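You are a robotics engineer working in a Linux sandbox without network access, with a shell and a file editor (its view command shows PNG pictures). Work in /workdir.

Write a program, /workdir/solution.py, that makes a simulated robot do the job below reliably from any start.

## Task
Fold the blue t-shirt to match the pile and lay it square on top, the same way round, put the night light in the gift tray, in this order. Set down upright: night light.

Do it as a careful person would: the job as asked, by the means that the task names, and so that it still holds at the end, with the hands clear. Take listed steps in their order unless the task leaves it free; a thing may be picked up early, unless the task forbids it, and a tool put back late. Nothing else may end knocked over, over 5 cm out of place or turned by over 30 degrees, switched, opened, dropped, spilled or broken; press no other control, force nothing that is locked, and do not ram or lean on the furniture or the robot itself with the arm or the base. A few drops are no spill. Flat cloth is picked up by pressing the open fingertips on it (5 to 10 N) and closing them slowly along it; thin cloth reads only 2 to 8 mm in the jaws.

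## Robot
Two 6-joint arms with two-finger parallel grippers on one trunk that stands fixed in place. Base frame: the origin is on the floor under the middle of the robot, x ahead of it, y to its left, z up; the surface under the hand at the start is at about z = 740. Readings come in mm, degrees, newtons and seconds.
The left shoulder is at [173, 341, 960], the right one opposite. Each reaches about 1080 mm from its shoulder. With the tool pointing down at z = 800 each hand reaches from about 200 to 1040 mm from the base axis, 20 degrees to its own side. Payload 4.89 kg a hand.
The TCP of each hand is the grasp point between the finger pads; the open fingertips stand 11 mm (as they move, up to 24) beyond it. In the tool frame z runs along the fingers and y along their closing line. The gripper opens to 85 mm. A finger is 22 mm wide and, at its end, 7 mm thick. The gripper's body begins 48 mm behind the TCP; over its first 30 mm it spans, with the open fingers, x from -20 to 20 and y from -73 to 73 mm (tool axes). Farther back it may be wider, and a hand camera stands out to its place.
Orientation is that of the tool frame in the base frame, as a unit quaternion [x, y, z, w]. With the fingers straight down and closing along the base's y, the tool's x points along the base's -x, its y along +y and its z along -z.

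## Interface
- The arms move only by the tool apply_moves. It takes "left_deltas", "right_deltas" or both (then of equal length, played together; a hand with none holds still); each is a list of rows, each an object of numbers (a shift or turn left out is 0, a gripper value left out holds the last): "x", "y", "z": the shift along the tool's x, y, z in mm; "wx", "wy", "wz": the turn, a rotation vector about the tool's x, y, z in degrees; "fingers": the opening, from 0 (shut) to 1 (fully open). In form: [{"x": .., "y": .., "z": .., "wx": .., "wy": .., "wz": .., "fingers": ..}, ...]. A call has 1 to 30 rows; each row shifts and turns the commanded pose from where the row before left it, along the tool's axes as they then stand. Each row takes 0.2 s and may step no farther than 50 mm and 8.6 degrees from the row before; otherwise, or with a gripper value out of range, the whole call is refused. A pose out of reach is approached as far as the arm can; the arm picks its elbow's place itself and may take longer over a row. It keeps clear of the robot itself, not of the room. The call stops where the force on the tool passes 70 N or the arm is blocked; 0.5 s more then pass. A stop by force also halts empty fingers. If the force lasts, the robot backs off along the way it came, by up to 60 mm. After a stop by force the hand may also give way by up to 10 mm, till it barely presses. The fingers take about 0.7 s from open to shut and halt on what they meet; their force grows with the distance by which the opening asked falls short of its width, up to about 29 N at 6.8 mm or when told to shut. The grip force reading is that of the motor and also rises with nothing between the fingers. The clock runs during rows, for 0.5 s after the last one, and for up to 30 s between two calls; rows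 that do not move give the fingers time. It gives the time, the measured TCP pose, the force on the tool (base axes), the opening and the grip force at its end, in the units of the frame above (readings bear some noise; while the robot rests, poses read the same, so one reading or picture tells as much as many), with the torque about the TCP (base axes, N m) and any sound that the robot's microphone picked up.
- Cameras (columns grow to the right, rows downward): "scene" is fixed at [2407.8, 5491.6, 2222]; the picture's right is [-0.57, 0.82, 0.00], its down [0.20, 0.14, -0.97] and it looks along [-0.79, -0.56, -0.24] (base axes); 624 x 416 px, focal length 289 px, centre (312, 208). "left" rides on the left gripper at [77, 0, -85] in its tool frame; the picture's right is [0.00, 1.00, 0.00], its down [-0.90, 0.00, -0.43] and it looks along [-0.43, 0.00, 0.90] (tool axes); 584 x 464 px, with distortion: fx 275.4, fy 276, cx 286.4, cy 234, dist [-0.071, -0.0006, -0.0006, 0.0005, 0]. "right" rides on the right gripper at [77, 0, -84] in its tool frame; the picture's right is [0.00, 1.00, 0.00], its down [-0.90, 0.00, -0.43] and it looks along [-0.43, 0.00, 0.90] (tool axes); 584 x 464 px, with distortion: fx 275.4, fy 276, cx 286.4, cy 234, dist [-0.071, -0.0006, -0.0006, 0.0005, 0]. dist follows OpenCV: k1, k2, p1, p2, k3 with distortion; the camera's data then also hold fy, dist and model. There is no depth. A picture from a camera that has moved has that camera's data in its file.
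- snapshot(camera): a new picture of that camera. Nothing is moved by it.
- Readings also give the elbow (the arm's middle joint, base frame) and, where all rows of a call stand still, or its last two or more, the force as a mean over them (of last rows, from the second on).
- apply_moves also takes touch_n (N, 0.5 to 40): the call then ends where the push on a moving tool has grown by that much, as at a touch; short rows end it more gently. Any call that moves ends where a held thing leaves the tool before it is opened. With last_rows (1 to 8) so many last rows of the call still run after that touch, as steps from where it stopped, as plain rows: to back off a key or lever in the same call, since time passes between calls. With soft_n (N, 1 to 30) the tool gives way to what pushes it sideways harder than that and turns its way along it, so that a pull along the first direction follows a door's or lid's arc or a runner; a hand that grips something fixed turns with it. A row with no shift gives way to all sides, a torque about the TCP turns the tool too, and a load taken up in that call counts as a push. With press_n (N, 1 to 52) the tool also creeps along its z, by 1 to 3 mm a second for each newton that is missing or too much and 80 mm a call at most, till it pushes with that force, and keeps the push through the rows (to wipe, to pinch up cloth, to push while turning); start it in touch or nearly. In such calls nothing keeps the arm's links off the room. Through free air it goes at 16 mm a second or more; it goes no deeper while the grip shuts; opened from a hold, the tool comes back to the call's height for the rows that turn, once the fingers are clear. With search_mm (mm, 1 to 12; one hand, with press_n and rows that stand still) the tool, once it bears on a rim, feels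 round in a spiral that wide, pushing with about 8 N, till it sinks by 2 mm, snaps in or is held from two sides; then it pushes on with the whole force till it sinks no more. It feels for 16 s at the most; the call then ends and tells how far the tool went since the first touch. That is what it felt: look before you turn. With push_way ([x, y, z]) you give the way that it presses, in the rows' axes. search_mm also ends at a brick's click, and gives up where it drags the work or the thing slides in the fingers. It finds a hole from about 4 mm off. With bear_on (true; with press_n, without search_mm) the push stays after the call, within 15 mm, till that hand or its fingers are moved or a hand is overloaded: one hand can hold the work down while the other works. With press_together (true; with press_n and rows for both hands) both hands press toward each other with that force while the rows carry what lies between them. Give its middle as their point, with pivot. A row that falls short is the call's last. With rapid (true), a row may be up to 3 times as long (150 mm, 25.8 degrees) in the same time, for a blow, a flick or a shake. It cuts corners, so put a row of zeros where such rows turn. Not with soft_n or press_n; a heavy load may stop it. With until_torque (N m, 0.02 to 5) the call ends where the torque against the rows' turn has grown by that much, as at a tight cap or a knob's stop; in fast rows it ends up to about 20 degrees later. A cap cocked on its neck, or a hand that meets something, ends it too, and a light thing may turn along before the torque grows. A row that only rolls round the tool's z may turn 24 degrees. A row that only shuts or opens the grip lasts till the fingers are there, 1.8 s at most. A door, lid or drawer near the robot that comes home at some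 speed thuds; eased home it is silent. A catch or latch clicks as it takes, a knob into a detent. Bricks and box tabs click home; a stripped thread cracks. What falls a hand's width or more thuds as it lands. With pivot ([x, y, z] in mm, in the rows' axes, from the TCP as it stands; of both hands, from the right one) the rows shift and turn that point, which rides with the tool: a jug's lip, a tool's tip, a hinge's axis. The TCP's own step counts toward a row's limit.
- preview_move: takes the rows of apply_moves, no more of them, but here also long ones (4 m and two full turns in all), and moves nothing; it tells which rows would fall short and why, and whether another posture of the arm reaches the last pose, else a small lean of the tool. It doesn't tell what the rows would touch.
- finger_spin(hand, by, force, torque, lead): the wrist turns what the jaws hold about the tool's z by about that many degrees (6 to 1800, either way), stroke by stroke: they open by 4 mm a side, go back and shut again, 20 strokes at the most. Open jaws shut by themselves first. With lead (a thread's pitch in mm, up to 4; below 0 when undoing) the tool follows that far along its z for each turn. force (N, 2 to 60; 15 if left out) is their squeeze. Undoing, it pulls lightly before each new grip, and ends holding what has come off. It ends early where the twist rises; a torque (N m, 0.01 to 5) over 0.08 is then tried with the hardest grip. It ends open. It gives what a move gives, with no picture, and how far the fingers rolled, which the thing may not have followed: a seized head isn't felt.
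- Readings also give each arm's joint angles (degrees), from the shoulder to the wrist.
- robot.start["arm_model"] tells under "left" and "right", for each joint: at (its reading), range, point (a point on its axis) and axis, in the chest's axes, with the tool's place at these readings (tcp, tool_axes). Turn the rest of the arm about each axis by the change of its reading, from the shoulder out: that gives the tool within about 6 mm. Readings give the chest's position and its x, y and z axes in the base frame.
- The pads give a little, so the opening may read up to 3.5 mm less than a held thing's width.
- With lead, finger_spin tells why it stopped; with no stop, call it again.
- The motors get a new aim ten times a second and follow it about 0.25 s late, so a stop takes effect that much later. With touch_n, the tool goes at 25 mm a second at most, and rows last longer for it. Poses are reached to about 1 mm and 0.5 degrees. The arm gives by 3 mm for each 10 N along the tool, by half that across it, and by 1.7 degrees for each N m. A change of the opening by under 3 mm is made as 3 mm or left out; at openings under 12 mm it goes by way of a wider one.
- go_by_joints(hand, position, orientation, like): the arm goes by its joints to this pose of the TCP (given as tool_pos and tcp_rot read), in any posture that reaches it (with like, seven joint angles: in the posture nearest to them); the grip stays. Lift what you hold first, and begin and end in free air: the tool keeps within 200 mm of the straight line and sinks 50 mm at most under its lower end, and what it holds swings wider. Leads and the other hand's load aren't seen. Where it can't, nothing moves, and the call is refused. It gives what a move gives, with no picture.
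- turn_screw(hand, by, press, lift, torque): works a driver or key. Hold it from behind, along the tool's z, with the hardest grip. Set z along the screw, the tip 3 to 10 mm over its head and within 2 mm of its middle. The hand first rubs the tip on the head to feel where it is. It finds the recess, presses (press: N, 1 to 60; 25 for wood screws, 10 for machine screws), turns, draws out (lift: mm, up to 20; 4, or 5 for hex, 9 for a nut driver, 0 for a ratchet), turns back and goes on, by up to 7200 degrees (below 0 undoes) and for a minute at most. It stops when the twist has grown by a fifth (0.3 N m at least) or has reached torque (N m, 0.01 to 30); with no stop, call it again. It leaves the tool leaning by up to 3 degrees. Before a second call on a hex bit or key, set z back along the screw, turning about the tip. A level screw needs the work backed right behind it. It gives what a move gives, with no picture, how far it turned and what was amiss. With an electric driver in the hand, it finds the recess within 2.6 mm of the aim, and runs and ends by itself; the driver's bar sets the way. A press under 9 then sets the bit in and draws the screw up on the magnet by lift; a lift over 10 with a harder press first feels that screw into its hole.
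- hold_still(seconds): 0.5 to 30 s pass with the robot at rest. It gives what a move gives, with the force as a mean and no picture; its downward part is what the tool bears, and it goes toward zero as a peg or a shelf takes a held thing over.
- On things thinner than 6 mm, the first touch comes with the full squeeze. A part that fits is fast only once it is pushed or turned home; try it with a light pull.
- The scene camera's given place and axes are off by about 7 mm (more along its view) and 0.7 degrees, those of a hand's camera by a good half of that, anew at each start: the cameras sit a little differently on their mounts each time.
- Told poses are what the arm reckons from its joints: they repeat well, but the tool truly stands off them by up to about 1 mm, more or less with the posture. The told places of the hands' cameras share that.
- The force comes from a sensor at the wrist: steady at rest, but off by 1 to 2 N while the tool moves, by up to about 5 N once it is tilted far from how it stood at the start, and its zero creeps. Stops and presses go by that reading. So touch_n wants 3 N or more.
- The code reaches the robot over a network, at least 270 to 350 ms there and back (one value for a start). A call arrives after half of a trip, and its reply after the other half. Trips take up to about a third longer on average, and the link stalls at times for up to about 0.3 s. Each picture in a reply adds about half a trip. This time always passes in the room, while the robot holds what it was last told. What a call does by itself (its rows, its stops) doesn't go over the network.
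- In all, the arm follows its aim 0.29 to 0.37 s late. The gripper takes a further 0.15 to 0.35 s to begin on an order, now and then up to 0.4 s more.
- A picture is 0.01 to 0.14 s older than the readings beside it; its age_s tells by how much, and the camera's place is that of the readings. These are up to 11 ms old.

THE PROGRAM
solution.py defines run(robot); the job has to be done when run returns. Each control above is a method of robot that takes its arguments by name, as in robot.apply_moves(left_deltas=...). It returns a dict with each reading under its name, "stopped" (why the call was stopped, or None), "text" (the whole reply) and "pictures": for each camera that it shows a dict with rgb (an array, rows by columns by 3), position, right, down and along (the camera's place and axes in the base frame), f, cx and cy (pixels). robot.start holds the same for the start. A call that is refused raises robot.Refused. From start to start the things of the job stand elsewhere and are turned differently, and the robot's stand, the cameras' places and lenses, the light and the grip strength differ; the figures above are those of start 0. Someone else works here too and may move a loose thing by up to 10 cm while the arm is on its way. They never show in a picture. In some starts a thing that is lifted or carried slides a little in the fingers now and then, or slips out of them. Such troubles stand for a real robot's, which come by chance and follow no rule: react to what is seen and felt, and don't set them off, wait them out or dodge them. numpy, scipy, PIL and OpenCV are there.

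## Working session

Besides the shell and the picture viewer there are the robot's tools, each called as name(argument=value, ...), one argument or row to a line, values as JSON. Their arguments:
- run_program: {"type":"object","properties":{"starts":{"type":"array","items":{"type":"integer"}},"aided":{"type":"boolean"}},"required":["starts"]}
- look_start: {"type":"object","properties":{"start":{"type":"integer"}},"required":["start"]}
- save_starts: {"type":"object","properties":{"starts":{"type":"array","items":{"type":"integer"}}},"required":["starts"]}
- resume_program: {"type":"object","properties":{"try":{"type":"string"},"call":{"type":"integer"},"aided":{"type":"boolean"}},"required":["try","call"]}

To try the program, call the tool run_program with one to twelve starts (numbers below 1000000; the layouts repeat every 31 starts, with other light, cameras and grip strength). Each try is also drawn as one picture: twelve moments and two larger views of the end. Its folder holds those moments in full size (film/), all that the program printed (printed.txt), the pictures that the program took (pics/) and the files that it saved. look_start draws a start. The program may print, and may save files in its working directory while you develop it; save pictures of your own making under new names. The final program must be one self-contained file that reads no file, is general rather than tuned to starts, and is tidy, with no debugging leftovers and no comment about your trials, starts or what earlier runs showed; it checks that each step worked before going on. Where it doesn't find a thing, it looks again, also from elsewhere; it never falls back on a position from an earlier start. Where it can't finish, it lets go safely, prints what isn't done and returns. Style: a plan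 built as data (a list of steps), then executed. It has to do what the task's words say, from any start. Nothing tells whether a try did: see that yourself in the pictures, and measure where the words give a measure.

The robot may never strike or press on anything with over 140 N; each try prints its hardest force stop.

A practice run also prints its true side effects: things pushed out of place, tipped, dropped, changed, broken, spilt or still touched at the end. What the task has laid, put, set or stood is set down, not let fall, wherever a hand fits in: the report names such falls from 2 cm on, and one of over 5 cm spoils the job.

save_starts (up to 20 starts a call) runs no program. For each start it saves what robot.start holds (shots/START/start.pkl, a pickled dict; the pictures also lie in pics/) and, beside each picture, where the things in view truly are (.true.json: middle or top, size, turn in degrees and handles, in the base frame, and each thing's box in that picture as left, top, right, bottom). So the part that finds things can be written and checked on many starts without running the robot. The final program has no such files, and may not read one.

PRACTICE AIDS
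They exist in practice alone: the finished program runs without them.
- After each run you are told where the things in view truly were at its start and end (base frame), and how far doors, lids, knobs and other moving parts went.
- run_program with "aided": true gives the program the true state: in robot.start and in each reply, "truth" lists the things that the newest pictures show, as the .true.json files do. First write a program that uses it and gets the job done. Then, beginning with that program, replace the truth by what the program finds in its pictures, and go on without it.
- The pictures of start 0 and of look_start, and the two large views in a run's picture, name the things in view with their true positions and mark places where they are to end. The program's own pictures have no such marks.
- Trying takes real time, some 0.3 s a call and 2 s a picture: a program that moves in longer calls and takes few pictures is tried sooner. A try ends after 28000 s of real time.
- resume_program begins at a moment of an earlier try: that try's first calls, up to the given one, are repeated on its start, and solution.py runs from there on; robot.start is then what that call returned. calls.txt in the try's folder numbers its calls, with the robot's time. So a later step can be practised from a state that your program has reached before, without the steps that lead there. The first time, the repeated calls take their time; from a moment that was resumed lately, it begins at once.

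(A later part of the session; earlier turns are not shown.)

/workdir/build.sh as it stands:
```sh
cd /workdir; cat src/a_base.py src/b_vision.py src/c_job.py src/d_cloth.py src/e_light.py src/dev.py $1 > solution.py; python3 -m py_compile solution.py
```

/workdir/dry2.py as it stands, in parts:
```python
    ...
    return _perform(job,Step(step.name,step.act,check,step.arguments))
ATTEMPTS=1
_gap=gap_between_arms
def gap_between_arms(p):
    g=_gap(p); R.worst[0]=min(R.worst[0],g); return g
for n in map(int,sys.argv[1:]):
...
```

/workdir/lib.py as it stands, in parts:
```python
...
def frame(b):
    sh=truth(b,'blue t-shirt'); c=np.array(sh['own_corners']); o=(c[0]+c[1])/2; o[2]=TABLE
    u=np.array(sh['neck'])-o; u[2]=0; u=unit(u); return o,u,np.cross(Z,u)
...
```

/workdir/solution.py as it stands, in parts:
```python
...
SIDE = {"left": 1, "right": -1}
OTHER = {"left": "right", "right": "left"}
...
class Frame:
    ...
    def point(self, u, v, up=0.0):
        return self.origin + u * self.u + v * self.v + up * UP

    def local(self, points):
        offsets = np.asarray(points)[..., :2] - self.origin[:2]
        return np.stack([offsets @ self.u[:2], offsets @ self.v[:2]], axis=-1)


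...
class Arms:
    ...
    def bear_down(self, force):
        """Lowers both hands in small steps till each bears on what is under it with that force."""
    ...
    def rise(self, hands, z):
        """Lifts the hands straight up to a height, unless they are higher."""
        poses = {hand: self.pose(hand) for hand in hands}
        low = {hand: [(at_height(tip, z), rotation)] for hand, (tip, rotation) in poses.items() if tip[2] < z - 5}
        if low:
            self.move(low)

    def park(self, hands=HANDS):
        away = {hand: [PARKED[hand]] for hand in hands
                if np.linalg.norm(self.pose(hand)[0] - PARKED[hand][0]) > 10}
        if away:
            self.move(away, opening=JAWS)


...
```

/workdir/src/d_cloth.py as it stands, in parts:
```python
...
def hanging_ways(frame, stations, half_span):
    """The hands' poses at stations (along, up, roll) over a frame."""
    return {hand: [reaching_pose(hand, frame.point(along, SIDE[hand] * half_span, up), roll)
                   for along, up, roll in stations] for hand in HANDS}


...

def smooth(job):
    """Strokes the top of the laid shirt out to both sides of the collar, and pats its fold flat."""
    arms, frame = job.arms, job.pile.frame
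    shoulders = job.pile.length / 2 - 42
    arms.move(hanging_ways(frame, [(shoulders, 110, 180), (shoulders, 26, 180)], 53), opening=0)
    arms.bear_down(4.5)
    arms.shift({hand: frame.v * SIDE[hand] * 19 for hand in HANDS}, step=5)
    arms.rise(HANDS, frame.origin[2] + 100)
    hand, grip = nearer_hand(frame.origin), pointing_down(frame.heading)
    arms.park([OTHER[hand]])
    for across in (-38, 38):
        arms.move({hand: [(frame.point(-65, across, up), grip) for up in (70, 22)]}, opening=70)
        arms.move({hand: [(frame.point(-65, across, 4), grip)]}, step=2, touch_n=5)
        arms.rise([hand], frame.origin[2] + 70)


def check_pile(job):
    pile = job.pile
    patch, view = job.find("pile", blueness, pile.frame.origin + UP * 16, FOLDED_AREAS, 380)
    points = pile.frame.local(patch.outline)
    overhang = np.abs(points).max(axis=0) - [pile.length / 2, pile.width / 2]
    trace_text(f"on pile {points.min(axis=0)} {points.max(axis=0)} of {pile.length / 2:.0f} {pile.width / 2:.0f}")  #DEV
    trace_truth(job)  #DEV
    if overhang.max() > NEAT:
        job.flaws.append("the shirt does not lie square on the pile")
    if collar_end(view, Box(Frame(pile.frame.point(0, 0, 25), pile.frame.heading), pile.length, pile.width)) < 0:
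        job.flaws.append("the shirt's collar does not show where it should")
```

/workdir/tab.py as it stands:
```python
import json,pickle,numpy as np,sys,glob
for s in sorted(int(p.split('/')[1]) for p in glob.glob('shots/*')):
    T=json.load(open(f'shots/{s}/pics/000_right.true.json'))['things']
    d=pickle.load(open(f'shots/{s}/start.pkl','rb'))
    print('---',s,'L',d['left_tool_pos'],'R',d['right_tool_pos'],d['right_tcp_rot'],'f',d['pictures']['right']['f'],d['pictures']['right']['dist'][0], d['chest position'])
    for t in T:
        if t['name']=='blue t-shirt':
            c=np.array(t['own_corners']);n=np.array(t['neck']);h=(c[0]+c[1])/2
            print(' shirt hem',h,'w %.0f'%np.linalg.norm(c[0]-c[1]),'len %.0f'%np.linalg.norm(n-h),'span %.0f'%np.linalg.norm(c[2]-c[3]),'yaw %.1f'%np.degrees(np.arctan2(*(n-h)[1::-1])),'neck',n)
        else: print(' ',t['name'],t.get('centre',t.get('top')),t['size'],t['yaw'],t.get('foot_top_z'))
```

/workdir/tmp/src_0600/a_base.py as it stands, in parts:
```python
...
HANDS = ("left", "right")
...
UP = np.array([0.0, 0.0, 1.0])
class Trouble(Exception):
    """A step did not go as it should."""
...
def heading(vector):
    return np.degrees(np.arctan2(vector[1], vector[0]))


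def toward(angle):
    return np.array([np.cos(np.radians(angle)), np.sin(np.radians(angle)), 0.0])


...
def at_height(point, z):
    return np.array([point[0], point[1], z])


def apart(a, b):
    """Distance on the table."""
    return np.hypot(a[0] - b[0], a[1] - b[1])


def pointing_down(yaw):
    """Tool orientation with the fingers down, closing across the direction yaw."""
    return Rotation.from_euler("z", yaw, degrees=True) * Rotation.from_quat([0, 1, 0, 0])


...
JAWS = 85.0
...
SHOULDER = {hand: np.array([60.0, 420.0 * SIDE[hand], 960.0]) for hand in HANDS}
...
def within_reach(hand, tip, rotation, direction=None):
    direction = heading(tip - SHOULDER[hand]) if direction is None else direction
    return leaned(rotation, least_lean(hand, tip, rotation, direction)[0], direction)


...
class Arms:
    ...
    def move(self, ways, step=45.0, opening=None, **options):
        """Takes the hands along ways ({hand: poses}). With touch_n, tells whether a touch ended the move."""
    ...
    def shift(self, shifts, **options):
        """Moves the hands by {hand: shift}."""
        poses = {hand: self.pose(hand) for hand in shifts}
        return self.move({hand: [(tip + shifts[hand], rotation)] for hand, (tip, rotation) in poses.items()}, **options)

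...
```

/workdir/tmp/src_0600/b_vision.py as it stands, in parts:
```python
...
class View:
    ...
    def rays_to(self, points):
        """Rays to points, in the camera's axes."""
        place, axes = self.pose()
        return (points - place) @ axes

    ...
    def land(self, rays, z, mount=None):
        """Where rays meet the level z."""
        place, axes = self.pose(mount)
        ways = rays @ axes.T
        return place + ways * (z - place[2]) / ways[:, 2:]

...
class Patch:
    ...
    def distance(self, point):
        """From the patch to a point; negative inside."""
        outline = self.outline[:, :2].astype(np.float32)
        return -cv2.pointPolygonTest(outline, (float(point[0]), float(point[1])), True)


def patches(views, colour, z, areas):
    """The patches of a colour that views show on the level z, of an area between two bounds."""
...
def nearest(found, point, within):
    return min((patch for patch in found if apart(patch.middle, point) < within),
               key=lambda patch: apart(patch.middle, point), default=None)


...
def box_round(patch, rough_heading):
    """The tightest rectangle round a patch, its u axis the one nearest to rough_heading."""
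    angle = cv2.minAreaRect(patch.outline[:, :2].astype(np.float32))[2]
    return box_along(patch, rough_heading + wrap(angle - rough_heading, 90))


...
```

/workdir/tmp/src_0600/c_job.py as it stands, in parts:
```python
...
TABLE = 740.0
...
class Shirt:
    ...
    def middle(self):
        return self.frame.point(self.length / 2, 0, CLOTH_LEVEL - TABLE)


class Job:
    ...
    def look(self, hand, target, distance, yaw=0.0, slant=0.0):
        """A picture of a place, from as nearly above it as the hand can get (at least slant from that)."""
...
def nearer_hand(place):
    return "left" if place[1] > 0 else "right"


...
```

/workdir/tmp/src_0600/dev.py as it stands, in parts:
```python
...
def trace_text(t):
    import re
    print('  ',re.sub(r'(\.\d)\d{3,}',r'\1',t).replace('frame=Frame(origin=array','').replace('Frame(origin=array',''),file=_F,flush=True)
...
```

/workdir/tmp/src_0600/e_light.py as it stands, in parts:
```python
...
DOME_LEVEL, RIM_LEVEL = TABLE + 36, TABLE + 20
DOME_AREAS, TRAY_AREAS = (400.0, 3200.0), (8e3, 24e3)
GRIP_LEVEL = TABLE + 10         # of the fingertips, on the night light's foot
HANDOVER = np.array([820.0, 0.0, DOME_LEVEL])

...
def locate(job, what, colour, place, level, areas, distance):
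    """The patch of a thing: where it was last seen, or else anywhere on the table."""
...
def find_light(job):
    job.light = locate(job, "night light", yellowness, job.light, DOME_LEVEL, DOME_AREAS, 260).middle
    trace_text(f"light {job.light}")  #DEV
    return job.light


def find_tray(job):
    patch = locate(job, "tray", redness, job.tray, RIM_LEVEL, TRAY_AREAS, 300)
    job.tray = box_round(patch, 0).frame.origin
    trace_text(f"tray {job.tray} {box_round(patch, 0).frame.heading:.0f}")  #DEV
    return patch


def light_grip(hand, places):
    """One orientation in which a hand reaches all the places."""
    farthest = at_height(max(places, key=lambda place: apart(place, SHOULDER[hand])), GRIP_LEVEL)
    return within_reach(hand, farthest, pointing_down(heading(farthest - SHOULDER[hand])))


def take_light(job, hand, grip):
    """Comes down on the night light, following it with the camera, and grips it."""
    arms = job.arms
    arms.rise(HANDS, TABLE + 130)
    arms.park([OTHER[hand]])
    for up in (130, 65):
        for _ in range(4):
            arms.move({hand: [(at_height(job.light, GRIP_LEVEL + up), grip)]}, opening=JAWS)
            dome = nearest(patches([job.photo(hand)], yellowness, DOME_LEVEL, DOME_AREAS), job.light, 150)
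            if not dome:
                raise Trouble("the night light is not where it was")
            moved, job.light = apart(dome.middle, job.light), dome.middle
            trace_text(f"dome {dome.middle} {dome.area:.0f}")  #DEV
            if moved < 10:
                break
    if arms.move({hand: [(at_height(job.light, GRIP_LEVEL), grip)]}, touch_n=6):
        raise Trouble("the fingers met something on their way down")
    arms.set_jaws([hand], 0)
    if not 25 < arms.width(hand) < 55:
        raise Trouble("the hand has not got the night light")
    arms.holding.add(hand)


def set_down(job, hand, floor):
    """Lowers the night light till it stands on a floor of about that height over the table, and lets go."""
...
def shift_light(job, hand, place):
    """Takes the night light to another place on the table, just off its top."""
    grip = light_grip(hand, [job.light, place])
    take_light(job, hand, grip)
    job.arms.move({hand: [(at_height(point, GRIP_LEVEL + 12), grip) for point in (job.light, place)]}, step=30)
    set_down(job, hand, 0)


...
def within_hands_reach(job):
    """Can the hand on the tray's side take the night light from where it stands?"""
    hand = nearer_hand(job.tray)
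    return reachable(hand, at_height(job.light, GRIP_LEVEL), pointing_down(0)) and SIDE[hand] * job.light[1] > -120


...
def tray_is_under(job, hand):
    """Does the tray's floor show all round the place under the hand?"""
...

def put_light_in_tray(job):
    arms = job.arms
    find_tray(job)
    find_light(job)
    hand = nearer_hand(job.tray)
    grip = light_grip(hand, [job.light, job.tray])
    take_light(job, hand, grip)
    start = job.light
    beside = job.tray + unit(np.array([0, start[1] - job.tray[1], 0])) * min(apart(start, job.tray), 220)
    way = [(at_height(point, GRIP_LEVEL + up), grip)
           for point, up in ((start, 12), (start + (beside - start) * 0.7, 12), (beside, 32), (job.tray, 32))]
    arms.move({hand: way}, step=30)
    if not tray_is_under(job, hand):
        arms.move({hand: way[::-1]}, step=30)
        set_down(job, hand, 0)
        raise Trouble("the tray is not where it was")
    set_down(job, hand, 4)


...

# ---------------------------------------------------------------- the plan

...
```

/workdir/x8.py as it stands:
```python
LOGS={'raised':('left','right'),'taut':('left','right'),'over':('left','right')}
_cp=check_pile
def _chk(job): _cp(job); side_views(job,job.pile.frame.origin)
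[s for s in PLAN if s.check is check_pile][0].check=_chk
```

View /workdir/tmp/m1.png

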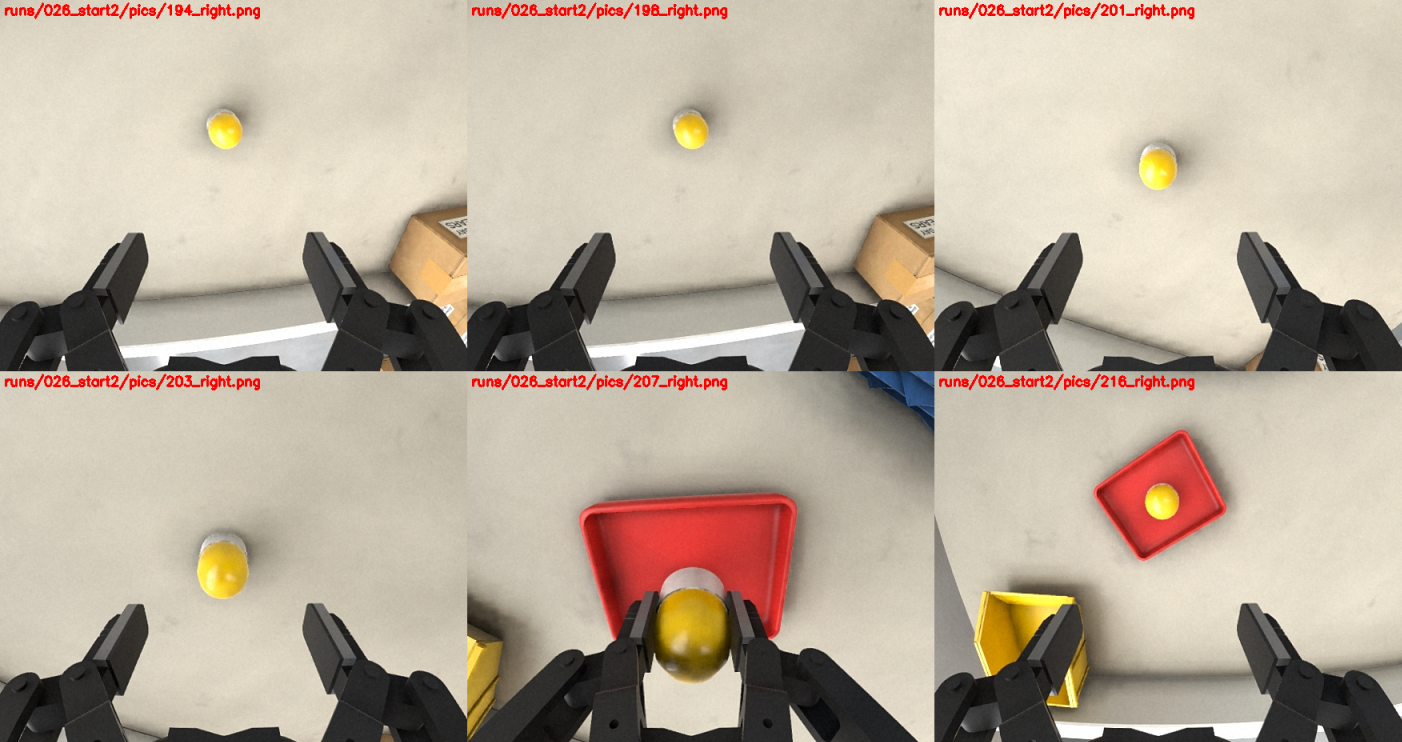

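```bash
cd /workdir; python3 - <<'EOF'
p='src/e_light.py'; s=open(p).read()
def rep(a,b):
    global s
    assert s.count(a)==1,(s.count(a),a)
    s=s.replace(a,b)
rep('''HANDOVER = np''','''LIGHT_OPENING = 70.0
OVER_TABLE, OVER_RIM = 16.0, 38.0       # how high the night light is carried
HANDOVER = np''')
rep('''    patch = locate(job, "tray", redness, job.tray, RIM_LEVEL, TRAY_AREAS, 300)
    job.tray = box_round(patch, 0).frame.origin
    trace_text(f"tray {job.tray} {box_round(patch, 0).frame.heading:.0f}")  #DEV
    return patch
''','''    job.tray = locate(job, "tray", redness, job.tray and job.tray.middle, RIM_LEVEL, TRAY_AREAS, 300)
    job.tray.middle = box_round(job.tray, 0).frame.origin
    trace_text(f"tray {job.tray.middle} {box_round(job.tray, 0).frame.heading:.0f}")  #DEV
    return job.tray
''')
rep('''def light_grip(hand, places):
    """One orientation in which a hand reaches all the places."""
    farthest = at_height(max(places, key=lambda place: apart(place, SHOULDER[hand])), GRIP_LEVEL)
    return within_reach(hand, farthest, pointing_down(heading(farthest - SHOULDER[hand])))
''','''def light_grip(job, hand, goal):
    """One orientation in which a hand reaches the night light and its goal, the fingers clear of the tray's rim."""
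    farthest = at_height(max(job.light, goal, key=lambda place: apart(place, SHOULDER[hand])), GRIP_LEVEL)

    def room(yaw):
        fingers = [job.light + toward(yaw + 90 * sign) * (LIGHT_OPENING / 2 + 4) for sign in (1, -1)]
        return min(20, *(abs(job.tray.distance(finger)) for finger in fingers)) if job.tray else 20

    yaw = max(heading(farthest - SHOULDER[hand]) + np.array([0, 20, -20, 40, -40, 60, -60, 80, -80]), key=room)
    return within_reach(hand, farthest, pointing_down(yaw))
''')
rep("GRIP_LEVEL + up), grip)]}, opening=JAWS)","GRIP_LEVEL + up), grip)]}, opening=LIGHT_OPENING)")
rep('''    grip = light_grip(hand, [job.light, place])''','''    grip = light_grip(job, hand, place)''')
rep("at_height(point, GRIP_LEVEL + 12), grip) for point in (job.light, place)]}, step=30)","at_height(point, GRIP_LEVEL + OVER_TABLE), grip) for point in (job.light, place)]},\n                  step=30)")
rep('''    hand = nearer_hand(job.tray)
    return reach''','''    hand = nearer_hand(job.tray.middle)
    return reach''')
a=s.index('def put_light_in_tray'); b=s.index('# ---------------------------------------------------------------- the plan')
s=s[:a]+'''def light_is_in_tray(job):
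    return find_tray(job).distance(find_light(job)) < -20


def put_light_in_tray(job):
    if light_is_in_tray(job):
        return
    arms, goal = job.arms, job.tray.middle
    hand = nearer_hand(goal)
    grip = light_grip(job, hand, goal)
    take_light(job, hand, grip)
    start = job.light
    stations = [(start, OVER_RIM), (goal, OVER_RIM)]
    if abs(start[1] - goal[1]) > 220:
        beside = goal + toward(90) * np.sign(start[1] - goal[1]) * 220
        stations[:1] = [(start, OVER_TABLE), (start + (beside - start) * 0.7, OVER_TABLE), (beside, OVER_RIM)]
    way = [(at_height(point, GRIP_LEVEL + up), grip) for point, up in stations]
    arms.move({hand: way}, step=30)
    if not tray_is_under(job, hand):
        arms.move({hand: way[::-1]}, step=30)
        set_down(job, hand, 0)
        raise Trouble("the tray is not where it was")
    set_down(job, hand, 4)


def dome_height(job):
    """How high over the table two views put the middle of the dome."""
    sights = []
    for slant in (0, 46):
        view = job.look(nearer_hand(job.light), job.light, 260, slant=slant)
        dome = nearest(patches([view], yellowness, DOME_LEVEL, DOME_AREAS), job.light, 60)
        if not dome:
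            raise Trouble("the night light is not where it was")
        sights.append((view, view.rays_to(dome.middle[None])))
    return min(range(60), key=lambda up: apart(*(view.land(ray, TABLE + up)[0] for view, ray in sights)))


def check_tray(job):
    if not light_is_in_tray(job):
        raise Trouble("the night light is not in the tray")
    height = dome_height(job)
    trace_text(f"inside {job.tray.distance(job.light):.0f} dome height {height}")  #DEV
    if height < 30:
        job.flaws.append("the night light does not stand upright")


'''+s[b:]
open(p,'w').write(s)
EOF
python3 - <<'EOF'
p='/workdir/dry2.py'; s=open(p).read()
s=s.replace("ATTEMPTS=1\n","ATTEMPTS=1\nArms.bear_down=lambda s,f:s.shift(dict.fromkeys(HANDS,-UP*10))\n")
open(p,'w').write(s)
EOF
cd /workdir; bash build.sh; nproc; (for a in "0 1 2 3 4 5" "6 7 8 9 10 11" "12 13 14 15 28 21" "17 44 60 37 76 33"; do python3 dry2.py $a > tmp/dry_${a%% *}.txt 2>&1 & done; wait); cat tmp/dry_0.txt tmp/dry_6.txt tmp/dry_12.txt tmp/dry_17.txt
```

```text
2
0 Done.
     gap 58 t 328 calls 126 cpu 30 {'left': array([-161.,  106.]), 'right': array([-116.,  133.])}
1 Done.
     gap 39 t 329 calls 124 cpu 32 {'left': array([-148.,   86.]), 'right': array([-126.,  122.])}
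2 Done.
     gap 64 t 327 calls 126 cpu 30 {'left': array([-156.,  109.]), 'right': array([-117.,  134.])}
3 Done.
     gap 45 t 318 calls 124 cpu 30 {'left': array([-158.,  107.]), 'right': array([-119.,  130.])}
4 Done.
     gap 60 t 318 calls 124 cpu 27 {'left': array([-156.,  109.]), 'right': array([-119.,  130.])}
5 Done.
     gap 33 t 318 calls 122 cpu 22 {'left': array([-144.,   86.]), 'right': array([-131.,  126.])}
6 Done.
     gap 57 t 322 calls 124 cpu 20 {'left': array([-143.,   56.]), 'right': array([-129.,  122.])}
7 Done.
     gap 64 t 343 calls 135 cpu 27 {'left': array([-157.,  107.]), 'right': array([-116.,  132.])}
8 Done.
     gap 52 t 328 calls 126 cpu 31 {'left': array([-155.,  110.]), 'right': array([-121.,  130.])}
9 Done.
     gap 64 t 320 calls 124 cpu 25 {'left': array([-158.,  107.]), 'right': array([-117.,  129.])}
10 Done.
     gap 50 t 316 calls 122 cpu 35 {'left': array([-146.,   50.]), 'right': array([-127.,  130.])}
Traceback (most recent call last):
  File "/workdir/dry2.py", line 78, in <module>
    R=Fake(layout(n)); print(n,end=' ',flush=True); t=_time.time(); run(R); print('     gap %.0f t %.0f calls %d cpu %.0f'%(R.worst[0],R.t,R.calls,_time.time()-t),{h:np.round(v) for h,v in R.jr.items()})
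           ~~~~~~^^^
  File "/workdir/dry2.py", line 53, in layout
    sh=g('blue t-shirt'); c=np.array(sh['own_corners']); o=at_height((c[0]+c[1])/2,740); p=g('folded blue t-shirt'); t=g('works tray')
                                                                                                                       ~^^^^^^^^^^^^^^
  File "/workdir/dry2.py", line 52, in <lambda>
    g=lambda k:[t for t in T if t['name']==k][0]
               ~~~~~~~~~~~~~~~~~~~~~~~~~~~~~~^^^
IndexError: list index out of range
12 Done.
     gap 8 t 322 calls 122 cpu 42 {'left': array([-142.,   86.]), 'right': array([-132.,  120.])}
13 Done.
     gap 47 t 335 calls 131 cpu 37 {'left': array([-151.,   86.]), 'right': array([-123.,  126.])}
14 Done.
     gap 45 t 331 calls 128 cpu 36 {'left': array([-154.,  109.]), 'right': array([-121.,  126.])}
15 Done.
     gap 64 t 343 calls 135 cpu 28 {'left': array([-155.,  110.]), 'right': array([-119.,  128.])}
28 Done.
     gap 21 t 319 calls 122 cpu 23 {'left': array([-142.,   86.]), 'right': array([-133.,  123.])}
21 Done.
     gap 18 t 318 calls 122 cpu 13 {'left': array([-144.,   86.]), 'right': array([-131.,  127.])}
17 Done.
     gap 31 t 330 calls 124 cpu 39 {'left': array([-145.,   86.]), 'right': array([-130.,  121.])}
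44 Done.
     gap 32 t 320 calls 122 cpu 25 {'left': array([-140.,   86.]), 'right': array([-133.,  118.])}
60 Done.
     gap -0 t 321 calls 122 cpu 26 {'left': array([-141.,   86.]), 'right': array([-132.,  119.])}
37 Done.
     gap 42 t 329 calls 126 cpu 26 {'left': array([-144.,   86.]), 'right': array([-131.,  128.])}
76 Done.
     gap 32 t 321 calls 122 cpu 31 {'left': array([-144.,   86.]), 'right': array([-131.,  123.])}
33 Done.
     gap 27 t 321 calls 122 cpu 14 {'left': array([-149.,   86.]), 'right': array([-126.,  122.])}
```

```bash
cd /workdir; python3 - <<'EOF'
p='/workdir/dry2.py'; s=open(p).read()
s=s.replace("g=_gap(p); R.worst[0]=min(R.worst[0],g); return g","g=_gap(p); st=sys._getframe(1)\n    if st.f_code.co_name=='route' and g<R.worst[0]: R.worst=[g,[f.function for f in _inspect.stack()[3:5]]]\n    return g")
s=s.replace("time()-t),{h","time()-t),R.worst[1],{h")
s=s.replace("t=g('works tray')","t=g('works tray') if n%16!=11 else dict(top=[880.,-430,744],yaw=-90)")
open(p,'w').write(s)
EOF
(for a in "12 28 21 60 11 5" "17 44 33 76 1 92"; do python3 dry2.py $a > tmp/dry_${a%% *}.txt 2>&1 & done; wait); cat tmp/dry_12.txt tmp/dry_17.txt
```

```text
12 Done.
     gap 46 t 322 calls 122 cpu 15 ['pinch', 'fold_side'] {'left': array([-142.,   86.]), 'right': array([-132.,  120.])}
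28 Done.
     gap 56 t 319 calls 122 cpu 14 ['pinch', 'fold_side'] {'left': array([-142.,   86.]), 'right': array([-133.,  123.])}
21 Done.
     gap 53 t 318 calls 122 cpu 14 ['pinch', 'fold_side'] {'left': array([-144.,   86.]), 'right': array([-131.,  127.])}
60 Done.
     gap 58 t 321 calls 122 cpu 14 ['pinch', 'fold_side'] {'left': array([-141.,   86.]), 'right': array([-132.,  119.])}
11 Done.
     gap 57 t 322 calls 124 cpu 15 ['pinch', 'fold_side'] {'left': array([-153.,  109.]), 'right': array([-120.,  124.])}
5 Done.
     gap 49 t 318 calls 122 cpu 14 ['pinch', 'fold_side'] {'left': array([-144.,   86.]), 'right': array([-131.,  126.])}
17 Done.
     gap 48 t 330 calls 124 cpu 15 ['pinch', 'fold_side'] {'left': array([-145.,   86.]), 'right': array([-130.,  121.])}
44 Done.
     gap 45 t 320 calls 122 cpu 16 ['pinch', 'fold_side'] {'left': array([-140.,   86.]), 'right': array([-133.,  118.])}
33 Done.
     gap 63 t 321 calls 122 cpu 14 ['pinch', 'fold_side'] {'left': array([-149.,   86.]), 'right': array([-126.,  122.])}
76 Done.
     gap 48 t 321 calls 122 cpu 14 ['pinch', 'fold_side'] {'left': array([-144.,   86.]), 'right': array([-131.,  123.])}
1 Done.
     gap 56 t 329 calls 124 cpu 15 ['pinch', 'fold_side'] {'left': array([-148.,   86.]), 'right': array([-126.,  122.])}
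92 smooth the shirt: the way is out of the left hand's reach
Not done: smooth the shirt (the way is out of the left hand's reach); bring the night light within reach; stand the night light in the tray
     gap 48 t 214 calls 78 cpu 10 ['pinch', 'fold_side'] {'left': array([-138.,   86.]), 'right': array([-136.,  115.])}
```

```bash
cd /workdir; grep -v '^ *[0-9]' tmp/drytrace.txt | tail -32 | cut -c1-200; tail -5 tmp/drytrace.txt | cut -c1-200; python3 tab.py | grep -E "^---|folded.*771" | cut -c1-70 | grep folded
```

```text
   == lay the shirt on the pile
   pile Box(([ 627. , -605.2,  775. ]), heading=-4.9), length=242.0, width=218.5, outline=None)
   folded shirt ([ 739. , -171.8,  754. ]), heading=-180.0) 243 x 214 fill 0.99
   edge errors [-1.0, 2.0]
   taut 155 195
   left short 0.0 inward -90 lean 43.0
   pile again [-3.2  0. ] width 217
   left short 0.0 inward -92 lean 44.0
   left short 0.0 inward -93 lean 53.0
   left short 0.0 inward -58 lean 64.0
   left short 70.0 inward -59 lean 62.0
   taut 200 240
   left short 44.0 inward -57 lean 61.0
   == smooth the shirt
   left short 148.0 inward -63 lean 66.0
   left short 148.0 inward -63 lean 61.0
   on pile [-112.3 -101.4] [111.8 101.3] of 121 109
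   == bring the night light within reach
   tray [ 915.1 -491.   760. ] -14
   light [704.  343.9 776. ]
   dome [704.  343.9 776. ] 1202
   dome [704.1 344.  776. ] 1199
   light [820.   -0.1 776. ]
   == stand the night light in the tray
   tray [ 914.9 -491.   760. ] -14
   light [819.9   0.  776. ]
   dome [820.   0. 776.] 1194
   dome [820.    0.1 776. ] 1190
   under 44 1.00
   tray [ 915.1 -491.   760. ] -14
   light [ 914.9 -491.   776. ]
   inside -54 dome height 36
   light [ 914.9 -491.   776. ]
 313.0 r  85 look<dome_height       | R [ 931. -488.  926.] F[0. 0. 0.] w85.0 g0  
 315.0 r  85 look<dome_height       | R [ 854. -482.  914.] F[0. 0. 0.] w85.0 g0  
   inside -54 dome height 36
 317.8 r  86 park<<module>          | R [ 480. -430. 1020.] F[0. 0. 0.] w85.0 g0  
  folded blue t-shirt [588.0, -352.0, 771.0] [215.0, 244.0, 21.0] -92.
  folded blue t-shirt [641.0, -539.0, 771.0] [215.0, 244.0, 21.0] -92.
  folded blue t-shirt [579.0, -359.0, 771.0] [215.0, 244.0, 21.0] -78.
  folded blue t-shirt [637.0, -393.0, 771.0] [215.0, 244.0, 21.0] -101
  folded blue t-shirt [644.0, -423.0, 771.0] [215.0, 244.0, 21.0] -87.
  folded blue t-shirt [669.0, -496.0, 771.0] [215.0, 244.0, 21.0] -85.
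  folded blue t-shirt [567.0, -495.0, 771.0] [215.0, 244.0, 21.0] -91.
  folded blue t-shirt [600.0, -375.0, 771.0] [215.0, 244.0, 21.0] -88.
  folded blue t-shirt [642.0, -418.0, 771.0] [215.0, 244.0, 21.0] -92.
  folded blue t-shirt [600.0, -412.0, 771.0] [215.0, 244.0, 21.0] -89.
  folded blue t-shirt [638.0, -433.0, 771.0] [215.0, 244.0, 21.0] -80.
  folded blue t-shirt [584.0, -461.0, 771.0] [215.0, 244.0, 21.0] -92.
  folded blue t-shirt [615.0, -566.0, 771.0] [215.0, 244.0, 21.0] -90.
  folded blue t-shirt [639.0, -472.0, 771.0] [215.0, 244.0, 21.0] -94.
  folded blue t-shirt [639.0, -487.0, 771.0] [215.0, 244.0, 21.0] -87.
  folded blue t-shirt [566.0, -401.0, 771.0] [215.0, 244.0, 21.0] -91.
```

```bash
cd /workdir; python3 - <<'EOF'
p='src/d_cloth.py'; s=open(p).read()
a=s.index('def smooth(job)'); b=s.index('def check_pile')
s=s[:a]+'''def smooth(job):
    """Strokes the laid shirt out to both sides of its collar, as near the shoulders as both hands reach, and pats it."""
    arms, frame = job.arms, job.pile.frame
    shoulders = job.pile.length / 2 - 42
    along = min(frame.local(way[0][0])[0] for way in hanging_ways(frame, [(shoulders, 18, 180)], 53).values())
    if along > 20:
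        arms.move(hanging_ways(frame, [(along, 110, 180), (along, 26, 180)], 53), opening=0)
        arms.bear_down(4.5)
        arms.shift({hand: frame.v * SIDE[hand] * 19 for hand in HANDS}, step=5)
        arms.rise(HANDS, frame.origin[2] + 100)
    pats = [(-65, -38, 70), (-65, 38, 70)]
    if along < shoulders - 30:
        pats += [(shoulders, 62, 14), (shoulders, -62, 14)]
    hand, grip = nearer_hand(frame.origin), pointing_down(frame.heading)
    arms.park([OTHER[hand]])
    for u, v, opening in pats:
        arms.move({hand: [(frame.point(u, v, up), grip) for up in (70, 24)]}, opening=opening)
        arms.move({hand: [(frame.point(u, v, 4), grip)]}, step=2, touch_n=5)
        arms.rise([hand], frame.origin[2] + 70)


'''+s[b:]
open(p,'w').write(s)
EOF
bash build.sh; python3 dry2.py 12 92 1; bash build.sh x8.py; grep -c . solution.py
```

```text
12 Done.
     gap 46 t 316 calls 123 cpu 13 ['pinch', 'fold_side'] {'left': array([-142.,   86.]), 'right': array([-132.,  117.])}
92 Done.
     gap 48 t 316 calls 123 cpu 17 ['pinch', 'fold_side'] {'left': array([-138.,   86.]), 'right': array([-136.,  115.])}
1 Done.
     gap 56 t 324 calls 125 cpu 14 ['pinch', 'fold_side'] {'left': array([-148.,   86.]), 'right': array([-126.,  119.])}
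1050
```

run_program(
  starts=[12,43,31,32,34,36,38,39,41,44,45,46],
  aided=true,
)

```text
start 12: the program ran to its end; ended at 439 s after 206 calls; force stops 0; side effects: none; picture: runs/028_start12/film.png
truly, at the start (base frame, mm): blue t-shirt middle [790.0, -120.0, 742.0], its own corners (two of the hem, then the upper outer ends) [[538.0, -312.0, 742.0], [523.0, 52.0, 742.0], [906.0, 160.0, 743.0], [928.0, -389.0, 743.0]], the middle of its top edge [1014.0, -111.0, 742.0], 100% lying open; works tray top [881.0, -533.0, 744.0], turned -71.0 degrees; folded blue t-shirt middle [615.0, -566.0, 771.0], turned -90.0 degrees; folded blue t-shirt middle [613.0, -575.0, 750.0], turned -92.0 degrees
truly, at the end (base frame, mm): blue t-shirt middle [604.0, -566.0, 795.0], its own corners (two of the hem, then the upper outer ends) [[727.0, -520.0, 798.0], [723.0, -605.0, 793.0], [583.0, -544.0, 786.0], [585.0, -599.0, 799.0]], the middle of its top edge [711.0, -568.0, 795.0], 26% lying open; night light middle [880.0, -533.0, 772.0], turned -72.0 degrees; works tray top [881.0, -533.0, 744.0], turned -71.0 degrees; folded blue t-shirt middle [615.0, -566.0, 771.0], turned -89.0 degrees; folded blue t-shirt middle [613.0, -575.0, 750.0], turned -92.0 degrees
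Done.

start 43: the program ran to its end; ended at 419 s after 201 calls; force stops 0; side effects: none; picture: runs/028_start43/film.png
truly, at the start (base frame, mm): blue t-shirt middle [790.0, -120.0, 742.0], its own corners (two of the hem, then the upper outer ends) [[538.0, -312.0, 742.0], [523.0, 52.0, 742.0], [906.0, 159.0, 743.0], [928.0, -389.0, 743.0]], the middle of its top edge [1014.0, -111.0, 742.0], 100% lying open; night light middle [924.0, 173.0, 768.0], turned -78.0 degrees; works tray top [881.0, -533.0, 744.0], turned -71.0 degrees; folded blue t-shirt middle [615.0, -567.0, 771.0], turned -90.0 degrees; folded blue t-shirt middle [613.0, -575.0, 750.0], turned -92.0 degrees; gift tray middle [881.0, -533.0, 751.0], turned -71.0 degrees
truly, at the end (base frame, mm): blue t-shirt middle [598.0, -567.0, 794.0], its own corners (two of the hem, then the upper outer ends) [[726.0, -506.0, 792.0], [718.0, -607.0, 789.0], [576.0, -548.0, 786.0], [576.0, -575.0, 793.0]], the middle of its top edge [701.0, -571.0, 800.0], 26% lying open; night light middle [884.0, -533.0, 772.0], turned -77.0 degrees; works tray top [881.0, -533.0, 744.0], turned -71.0 degrees; folded blue t-shirt middle [615.0, -566.0, 771.0], turned -89.0 degrees; folded blue t-shirt middle [613.0, -574.0, 750.0], turned -92.0 degrees
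Done.

start 31: the program ran to its end; ended at 409 s after 197 calls; force stops 0; side effects: none; picture: runs/028_start31/film.png
truly, at the start (base frame, mm): blue t-shirt middle [727.0, 82.0, 742.0], its own corners (two of the hem, then the upper outer ends) [[469.0, -103.0, 742.0], [466.0, 262.0, 743.0], [852.0, 357.0, 743.0], [856.0, -191.0, 743.0]], the middle of its top edge [951.0, 84.0, 742.0], 100% lying open; night light middle [779.0, 488.0, 768.0], turned -94.0 degrees; works tray top [816.0, -315.0, 744.0], turned -102.0 degrees; folded blue t-shirt middle [588.0, -352.0, 771.0], turned -92.0 degrees; folded blue t-shirt middle [585.0, -362.0, 750.0], turned -95.0 degrees; gift tray middle [816.0, -315.0, 751.0], turned -102.0 degrees
truly, at the end (base frame, mm): blue t-shirt middle [574.0, -341.0, 792.0], its own corners (two of the hem, then the upper outer ends) [[705.0, -311.0, 794.0], [691.0, -384.0, 792.0], [568.0, -315.0, 786.0], [559.0, -375.0, 791.0]], the middle of its top edge [682.0, -347.0, 787.0], 28% lying open; night light middle [818.0, -315.0, 772.0], turned -94.0 degrees; works tray top [816.0, -315.0, 744.0], turned -102.0 degrees; folded blue t-shirt middle [588.0, -352.0, 771.0], turned -92.0 degrees; folded blue t-shirt middle [585.0, -362.0, 750.0], turned -95.0 degrees
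Done.

start 32: the program ran to its end; ended at 417 s after 192 calls; force stops 0; side effects: none; picture: runs/028_start32/film.png
truly, at the start (base frame, mm): blue t-shirt middle [787.0, -47.0, 742.0], its own corners (two of the hem, then the upper outer ends) [[531.0, -235.0, 742.0], [524.0, 130.0, 742.0], [908.0, 230.0, 743.0], [920.0, -319.0, 743.0]], the middle of its top edge [1011.0, -42.0, 742.0], 100% lying open; works tray top [937.0, -509.0, 744.0], turned -96.0 degrees; folded blue t-shirt middle [641.0, -539.0, 771.0], turned -92.0 degrees; folded blue t-shirt middle [639.0, -550.0, 750.0], turned -94.0 degrees
truly, at the end (base frame, mm): blue t-shirt middle [635.0, -520.0, 793.0], its own corners (two of the hem, then the upper outer ends) [[766.0, -452.0, 794.0], [749.0, -541.0, 791.0], [615.0, -500.0, 786.0], [631.0, -562.0, 790.0]], the middle of its top edge [747.0, -510.0, 792.0], 27% lying open; night light middle [938.0, -507.0, 772.0], turned 27.0 degrees; works tray top [937.0, -509.0, 744.0], turned -96.0 degrees; folded blue t-shirt middle [649.0, -517.0, 771.0], turned -86.0 degrees; folded blue t-shirt middle [650.0, -523.0, 750.0], turned -89.0 degrees
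Not done: the shirt does not lie square on the pile

start 34: the program ran to its end; ended at 426 s after 206 calls; force stops 0; side effects: none; picture: runs/028_start34/film.png
truly, at the start (base frame, mm): blue t-shirt middle [750.0, 48.0, 742.0], its own corners (two of the hem, then the upper outer ends) [[482.0, -121.0, 742.0], [500.0, 243.0, 742.0], [890.0, 316.0, 743.0], [863.0, -232.0, 743.0]], the middle of its top edge [974.0, 37.0, 742.0], 100% lying open; night light middle [707.0, 368.0, 768.0], turned 87.0 degrees; works tray top [910.0, -342.0, 744.0], turned -80.0 degrees; folded blue t-shirt middle [637.0, -393.0, 771.0], turned -101.0 degrees; folded blue t-shirt middle [633.0, -406.0, 750.0], turned -104.0 degrees
truly, at the end (base frame, mm): blue t-shirt middle [628.0, -387.0, 793.0], its own corners (two of the hem, then the upper outer ends) [[759.0, -370.0, 795.0], [742.0, -438.0, 795.0], [630.0, -345.0, 786.0], [613.0, -431.0, 794.0]], the middle of its top edge [739.0, -402.0, 788.0], 28% lying open; night light middle [911.0, -342.0, 772.0], turned 85.0 degrees; works tray top [910.0, -342.0, 744.0], turned -79.0 degrees; folded blue t-shirt middle [637.0, -393.0, 771.0], turned -101.0 degrees; folded blue t-shirt middle [633.0, -406.0, 750.0], turned -104.0 degrees
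Done.

start 36: the program ran to its end; ended at 424 s after 200 calls; force stops 0; side effects: none; picture: runs/028_start36/film.png
truly, at the start (base frame, mm): blue t-shirt middle [811.0, -106.0, 742.0], its own corners (two of the hem, then the upper outer ends) [[543.0, -276.0, 742.0], [560.0, 88.0, 742.0], [950.0, 163.0, 743.0], [925.0, -386.0, 743.0]], the middle of its top edge [1035.0, -116.0, 742.0], 100% lying open; night light middle [704.0, 344.0, 768.0], turned 112.0 degrees; works tray top [915.0, -491.0, 744.0], turned -104.0 degrees; folded blue t-shirt middle [669.0, -496.0, 771.0], turned -85.0 degrees; folded blue t-shirt middle [671.0, -501.0, 750.0], turned -87.0 degrees; gift tray middle [915.0, -491.0, 751.0], turned -104.0 degrees
truly, at the end (base frame, mm): blue t-shirt middle [656.0, -501.0, 793.0], its own corners (two of the hem, then the upper outer ends) [[765.0, -456.0, 791.0], [782.0, -535.0, 797.0], [650.0, -468.0, 786.0], [635.0, -526.0, 790.0]], the middle of its top edge [772.0, -498.0, 789.0], 27% lying open; night light middle [916.0, -490.0, 772.0], turned 112.0 degrees; works tray top [915.0, -491.0, 744.0], turned -104.0 degrees; folded blue t-shirt middle [669.0, -495.0, 771.0], turned -85.0 degrees; folded blue t-shirt middle [671.0, -500.0, 750.0], turned -87.0 degrees
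Done.

start 38: the program ran to its end; ended at 166 s after 78 calls; force stops 0; side effects: none; picture: runs/028_start38/film.png
truly, at the start (base frame, mm): blue t-shirt middle [679.0, 41.0, 742.0], its own corners (two of the hem, then the upper outer ends) [[430.0, -156.0, 742.0], [409.0, 208.0, 742.0], [790.0, 323.0, 743.0], [821.0, -225.0, 743.0]], the middle of its top edge [903.0, 54.0, 742.0], 100% lying open; night light middle [782.0, 382.0, 768.0], turned -63.0 degrees; works tray top [892.0, -349.0, 744.0], turned -95.0 degrees; folded blue t-shirt middle [600.0, -375.0, 771.0], turned -88.0 degrees; folded blue t-shirt middle [598.0, -383.0, 750.0], turned -91.0 degrees
truly, at the end (base frame, mm): blue t-shirt middle [678.0, 38.0, 742.0], its own corners (two of the hem, then the upper outer ends) [[430.0, -144.0, 742.0], [409.0, 203.0, 742.0], [787.0, 317.0, 741.0], [822.0, -204.0, 745.0]], the middle of its top edge [902.0, 49.0, 742.0], 100% lying open; works tray top [892.0, -349.0, 744.0], turned -95.0 degrees; folded blue t-shirt middle [600.0, -375.0, 771.0], turned -88.0 degrees; folded blue t-shirt middle [598.0, -383.0, 750.0], turned -91.0 degrees
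fold the right side in: a hand pinched no cloth
fold the right side in: the shirt is not where it was
fold the right side in: the shirt is not where it was
fold the right side in: the shirt is not where it was
Not done: fold the right side in (the shirt is not where it was); fold the left side in; fold the shirt in half; turn the folded shirt round; lay the shirt on the pile; smooth the shirt; bring the night light within reach; stand the night light in the tray

start 39: the program ran to its end; ended at 405 s after 197 calls; force stops 0; side effects: none; picture: runs/028_start39/film.png
truly, at the start (base frame, mm): blue t-shirt middle [771.0, 20.0, 742.0], its own corners (two of the hem, then the upper outer ends) [[517.0, -171.0, 742.0], [505.0, 194.0, 742.0], [889.0, 299.0, 743.0], [907.0, -250.0, 743.0]], the middle of its top edge [995.0, 28.0, 742.0], 100% lying open; night light middle [833.0, 391.0, 768.0], turned -78.0 degrees; works tray top [903.0, -353.0, 744.0], turned -109.0 degrees; folded blue t-shirt middle [642.0, -418.0, 771.0], turned -92.0 degrees; folded blue t-shirt middle [639.0, -428.0, 750.0], turned -95.0 degrees
truly, at the end (base frame, mm): blue t-shirt middle [628.0, -420.0, 792.0], its own corners (two of the hem, then the upper outer ends) [[754.0, -387.0, 795.0], [739.0, -463.0, 791.0], [617.0, -386.0, 787.0], [618.0, -454.0, 790.0]], the middle of its top edge [742.0, -425.0, 787.0], 28% lying open; night light middle [906.0, -351.0, 772.0], turned -78.0 degrees; works tray top [903.0, -353.0, 744.0], turned -109.0 degrees; folded blue t-shirt middle [642.0, -418.0, 771.0], turned -92.0 degrees; folded blue t-shirt middle [639.0, -428.0, 750.0], turned -95.0 degrees
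Done.

start 41: the program ran to its end; ended at 438 s after 211 calls; force stops 0; side effects: none; picture: runs/028_start41/film.png
truly, at the start (base frame, mm): blue t-shirt middle [729.0, -74.0, 742.0], its own corners (two of the hem, then the upper outer ends) [[476.0, -266.0, 742.0], [463.0, 98.0, 742.0], [845.0, 205.0, 743.0], [866.0, -343.0, 743.0]], the middle of its top edge [953.0, -65.0, 742.0], 100% lying open; night light middle [829.0, 359.0, 768.0], turned -75.0 degrees; works tray top [940.0, -431.0, 744.0], turned -76.0 degrees; folded blue t-shirt middle [638.0, -433.0, 771.0], turned -80.0 degrees; folded blue t-shirt middle [640.0, -435.0, 750.0], turned -83.0 degrees; gift tray middle [940.0, -431.0, 751.0], turned -76.0 degrees
truly, at the end (base frame, mm): blue t-shirt middle [627.0, -439.0, 793.0], its own corners (two of the hem, then the upper outer ends) [[739.0, -383.0, 791.0], [760.0, -463.0, 796.0], [617.0, -411.0, 786.0], [604.0, -464.0, 790.0]], the middle of its top edge [725.0, -415.0, 790.0], 28% lying open; night light middle [942.0, -432.0, 772.0], turned -76.0 degrees; works tray top [940.0, -431.0, 744.0], turned -76.0 degrees; folded blue t-shirt middle [638.0, -433.0, 771.0], turned -80.0 degrees; folded blue t-shirt middle [640.0, -435.0, 750.0], turned -83.0 degrees
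fold the right side in: a hand pinched no cloth
Done.

start 44: the program ran to its end; ended at 447 s after 215 calls; force stops 0; side effects: none; picture: runs/028_start44/film.png
truly, at the start (base frame, mm): blue t-shirt middle [730.0, -18.0, 742.0], its own corners (two of the hem, then the upper outer ends) [[482.0, -216.0, 742.0], [460.0, 148.0, 743.0], [836.0, 261.0, 746.0], [873.0, -285.0, 743.0]], the middle of its top edge [953.0, -5.0, 742.0], 100% lying open; night light middle [854.0, 272.0, 768.0], turned 152.0 degrees; works tray top [881.0, -490.0, 744.0], turned -70.0 degrees; folded blue t-shirt middle [639.0, -472.0, 771.0], turned -94.0 degrees; folded blue t-shirt middle [636.0, -484.0, 750.0], turned -97.0 degrees; gift tray middle [881.0, -490.0, 751.0], turned -70.0 degrees
truly, at the end (base frame, mm): blue t-shirt middle [633.0, -478.0, 794.0], its own corners (two of the hem, then the upper outer ends) [[764.0, -441.0, 792.0], [745.0, -528.0, 792.0], [619.0, -453.0, 786.0], [618.0, -516.0, 792.0]], the middle of its top edge [742.0, -482.0, 787.0], 27% lying open; night light middle [880.0, -491.0, 772.0], turned 152.0 degrees; works tray top [881.0, -490.0, 744.0], turned -70.0 degrees; folded blue t-shirt middle [639.0, -472.0, 771.0], turned -94.0 degrees; folded blue t-shirt middle [636.0, -484.0, 750.0], turned -97.0 degrees
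Done.

start 45: the program ran to its end; ended at 417 s after 198 calls; force stops 0; side effects: none; picture: runs/028_start45/film.png
truly, at the start (base frame, mm): blue t-shirt middle [745.0, 7.0, 742.0], its own corners (two of the hem, then the upper outer ends) [[503.0, -199.0, 742.0], [470.0, 164.0, 742.0], [846.0, 292.0, 743.0], [897.0, -255.0, 743.0]], the middle of its top edge [968.0, 27.0, 742.0], 100% lying open; night light middle [725.0, 463.0, 768.0], turned 36.0 degrees; works tray top [877.0, -459.0, 744.0], turned -110.0 degrees; folded blue t-shirt middle [639.0, -487.0, 771.0], turned -87.0 degrees; folded blue t-shirt middle [638.0, -494.0, 750.0], turned -90.0 degrees; gift tray middle [877.0, -459.0, 751.0], turned -110.0 degrees
truly, at the end (base frame, mm): blue t-shirt middle [629.0, -489.0, 793.0], its own corners (two of the hem, then the upper outer ends) [[755.0, -452.0, 795.0], [752.0, -529.0, 797.0], [615.0, -459.0, 786.0], [623.0, -531.0, 793.0]], the middle of its top edge [740.0, -487.0, 787.0], 27% lying open; night light middle [879.0, -460.0, 772.0], turned 36.0 degrees; works tray top [877.0, -459.0, 744.0], turned -110.0 degrees; folded blue t-shirt middle [639.0, -487.0, 771.0], turned -87.0 degrees; folded blue t-shirt middle [638.0, -494.0, 750.0], turned -90.0 degrees
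Done.

start 46: the program ran to its end; ended at 449 s after 211 calls; force stops 0; side effects: none; picture: runs/028_start46/film.png
truly, at the start (base frame, mm): blue t-shirt middle [707.0, 23.0, 742.0], its own corners (two of the hem, then the upper outer ends) [[453.0, -167.0, 742.0], [442.0, 198.0, 742.0], [826.0, 301.0, 743.0], [842.0, -247.0, 743.0]], the middle of its top edge [931.0, 30.0, 742.0], 100% lying open; night light middle [900.0, 300.0, 768.0], turned 151.0 degrees; works tray top [793.0, -500.0, 744.0], turned -77.0 degrees; folded blue t-shirt middle [566.0, -401.0, 771.0], turned -91.0 degrees; folded blue t-shirt middle [564.0, -410.0, 750.0], turned -94.0 degrees; gift tray middle [793.0, -500.0, 751.0], turned -77.0 degrees
truly, at the end (base frame, mm): blue t-shirt middle [555.0, -411.0, 793.0], its own corners (two of the hem, then the upper outer ends) [[688.0, -349.0, 794.0], [675.0, -442.0, 792.0], [529.0, -397.0, 787.0], [558.0, -454.0, 791.0]], the middle of its top edge [665.0, -407.0, 788.0], 29% lying open; night light middle [794.0, -500.0, 772.0], turned 150.0 degrees; works tray top [793.0, -500.0, 744.0], turned -77.0 degrees; folded blue t-shirt middle [566.0, -400.0, 771.0], turned -91.0 degrees; folded blue t-shirt middle [564.0, -410.0, 750.0], turned -94.0 degrees; gift tray middle [793.0, -500.0, 751.0], turned -77.0 degrees
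Done.
```

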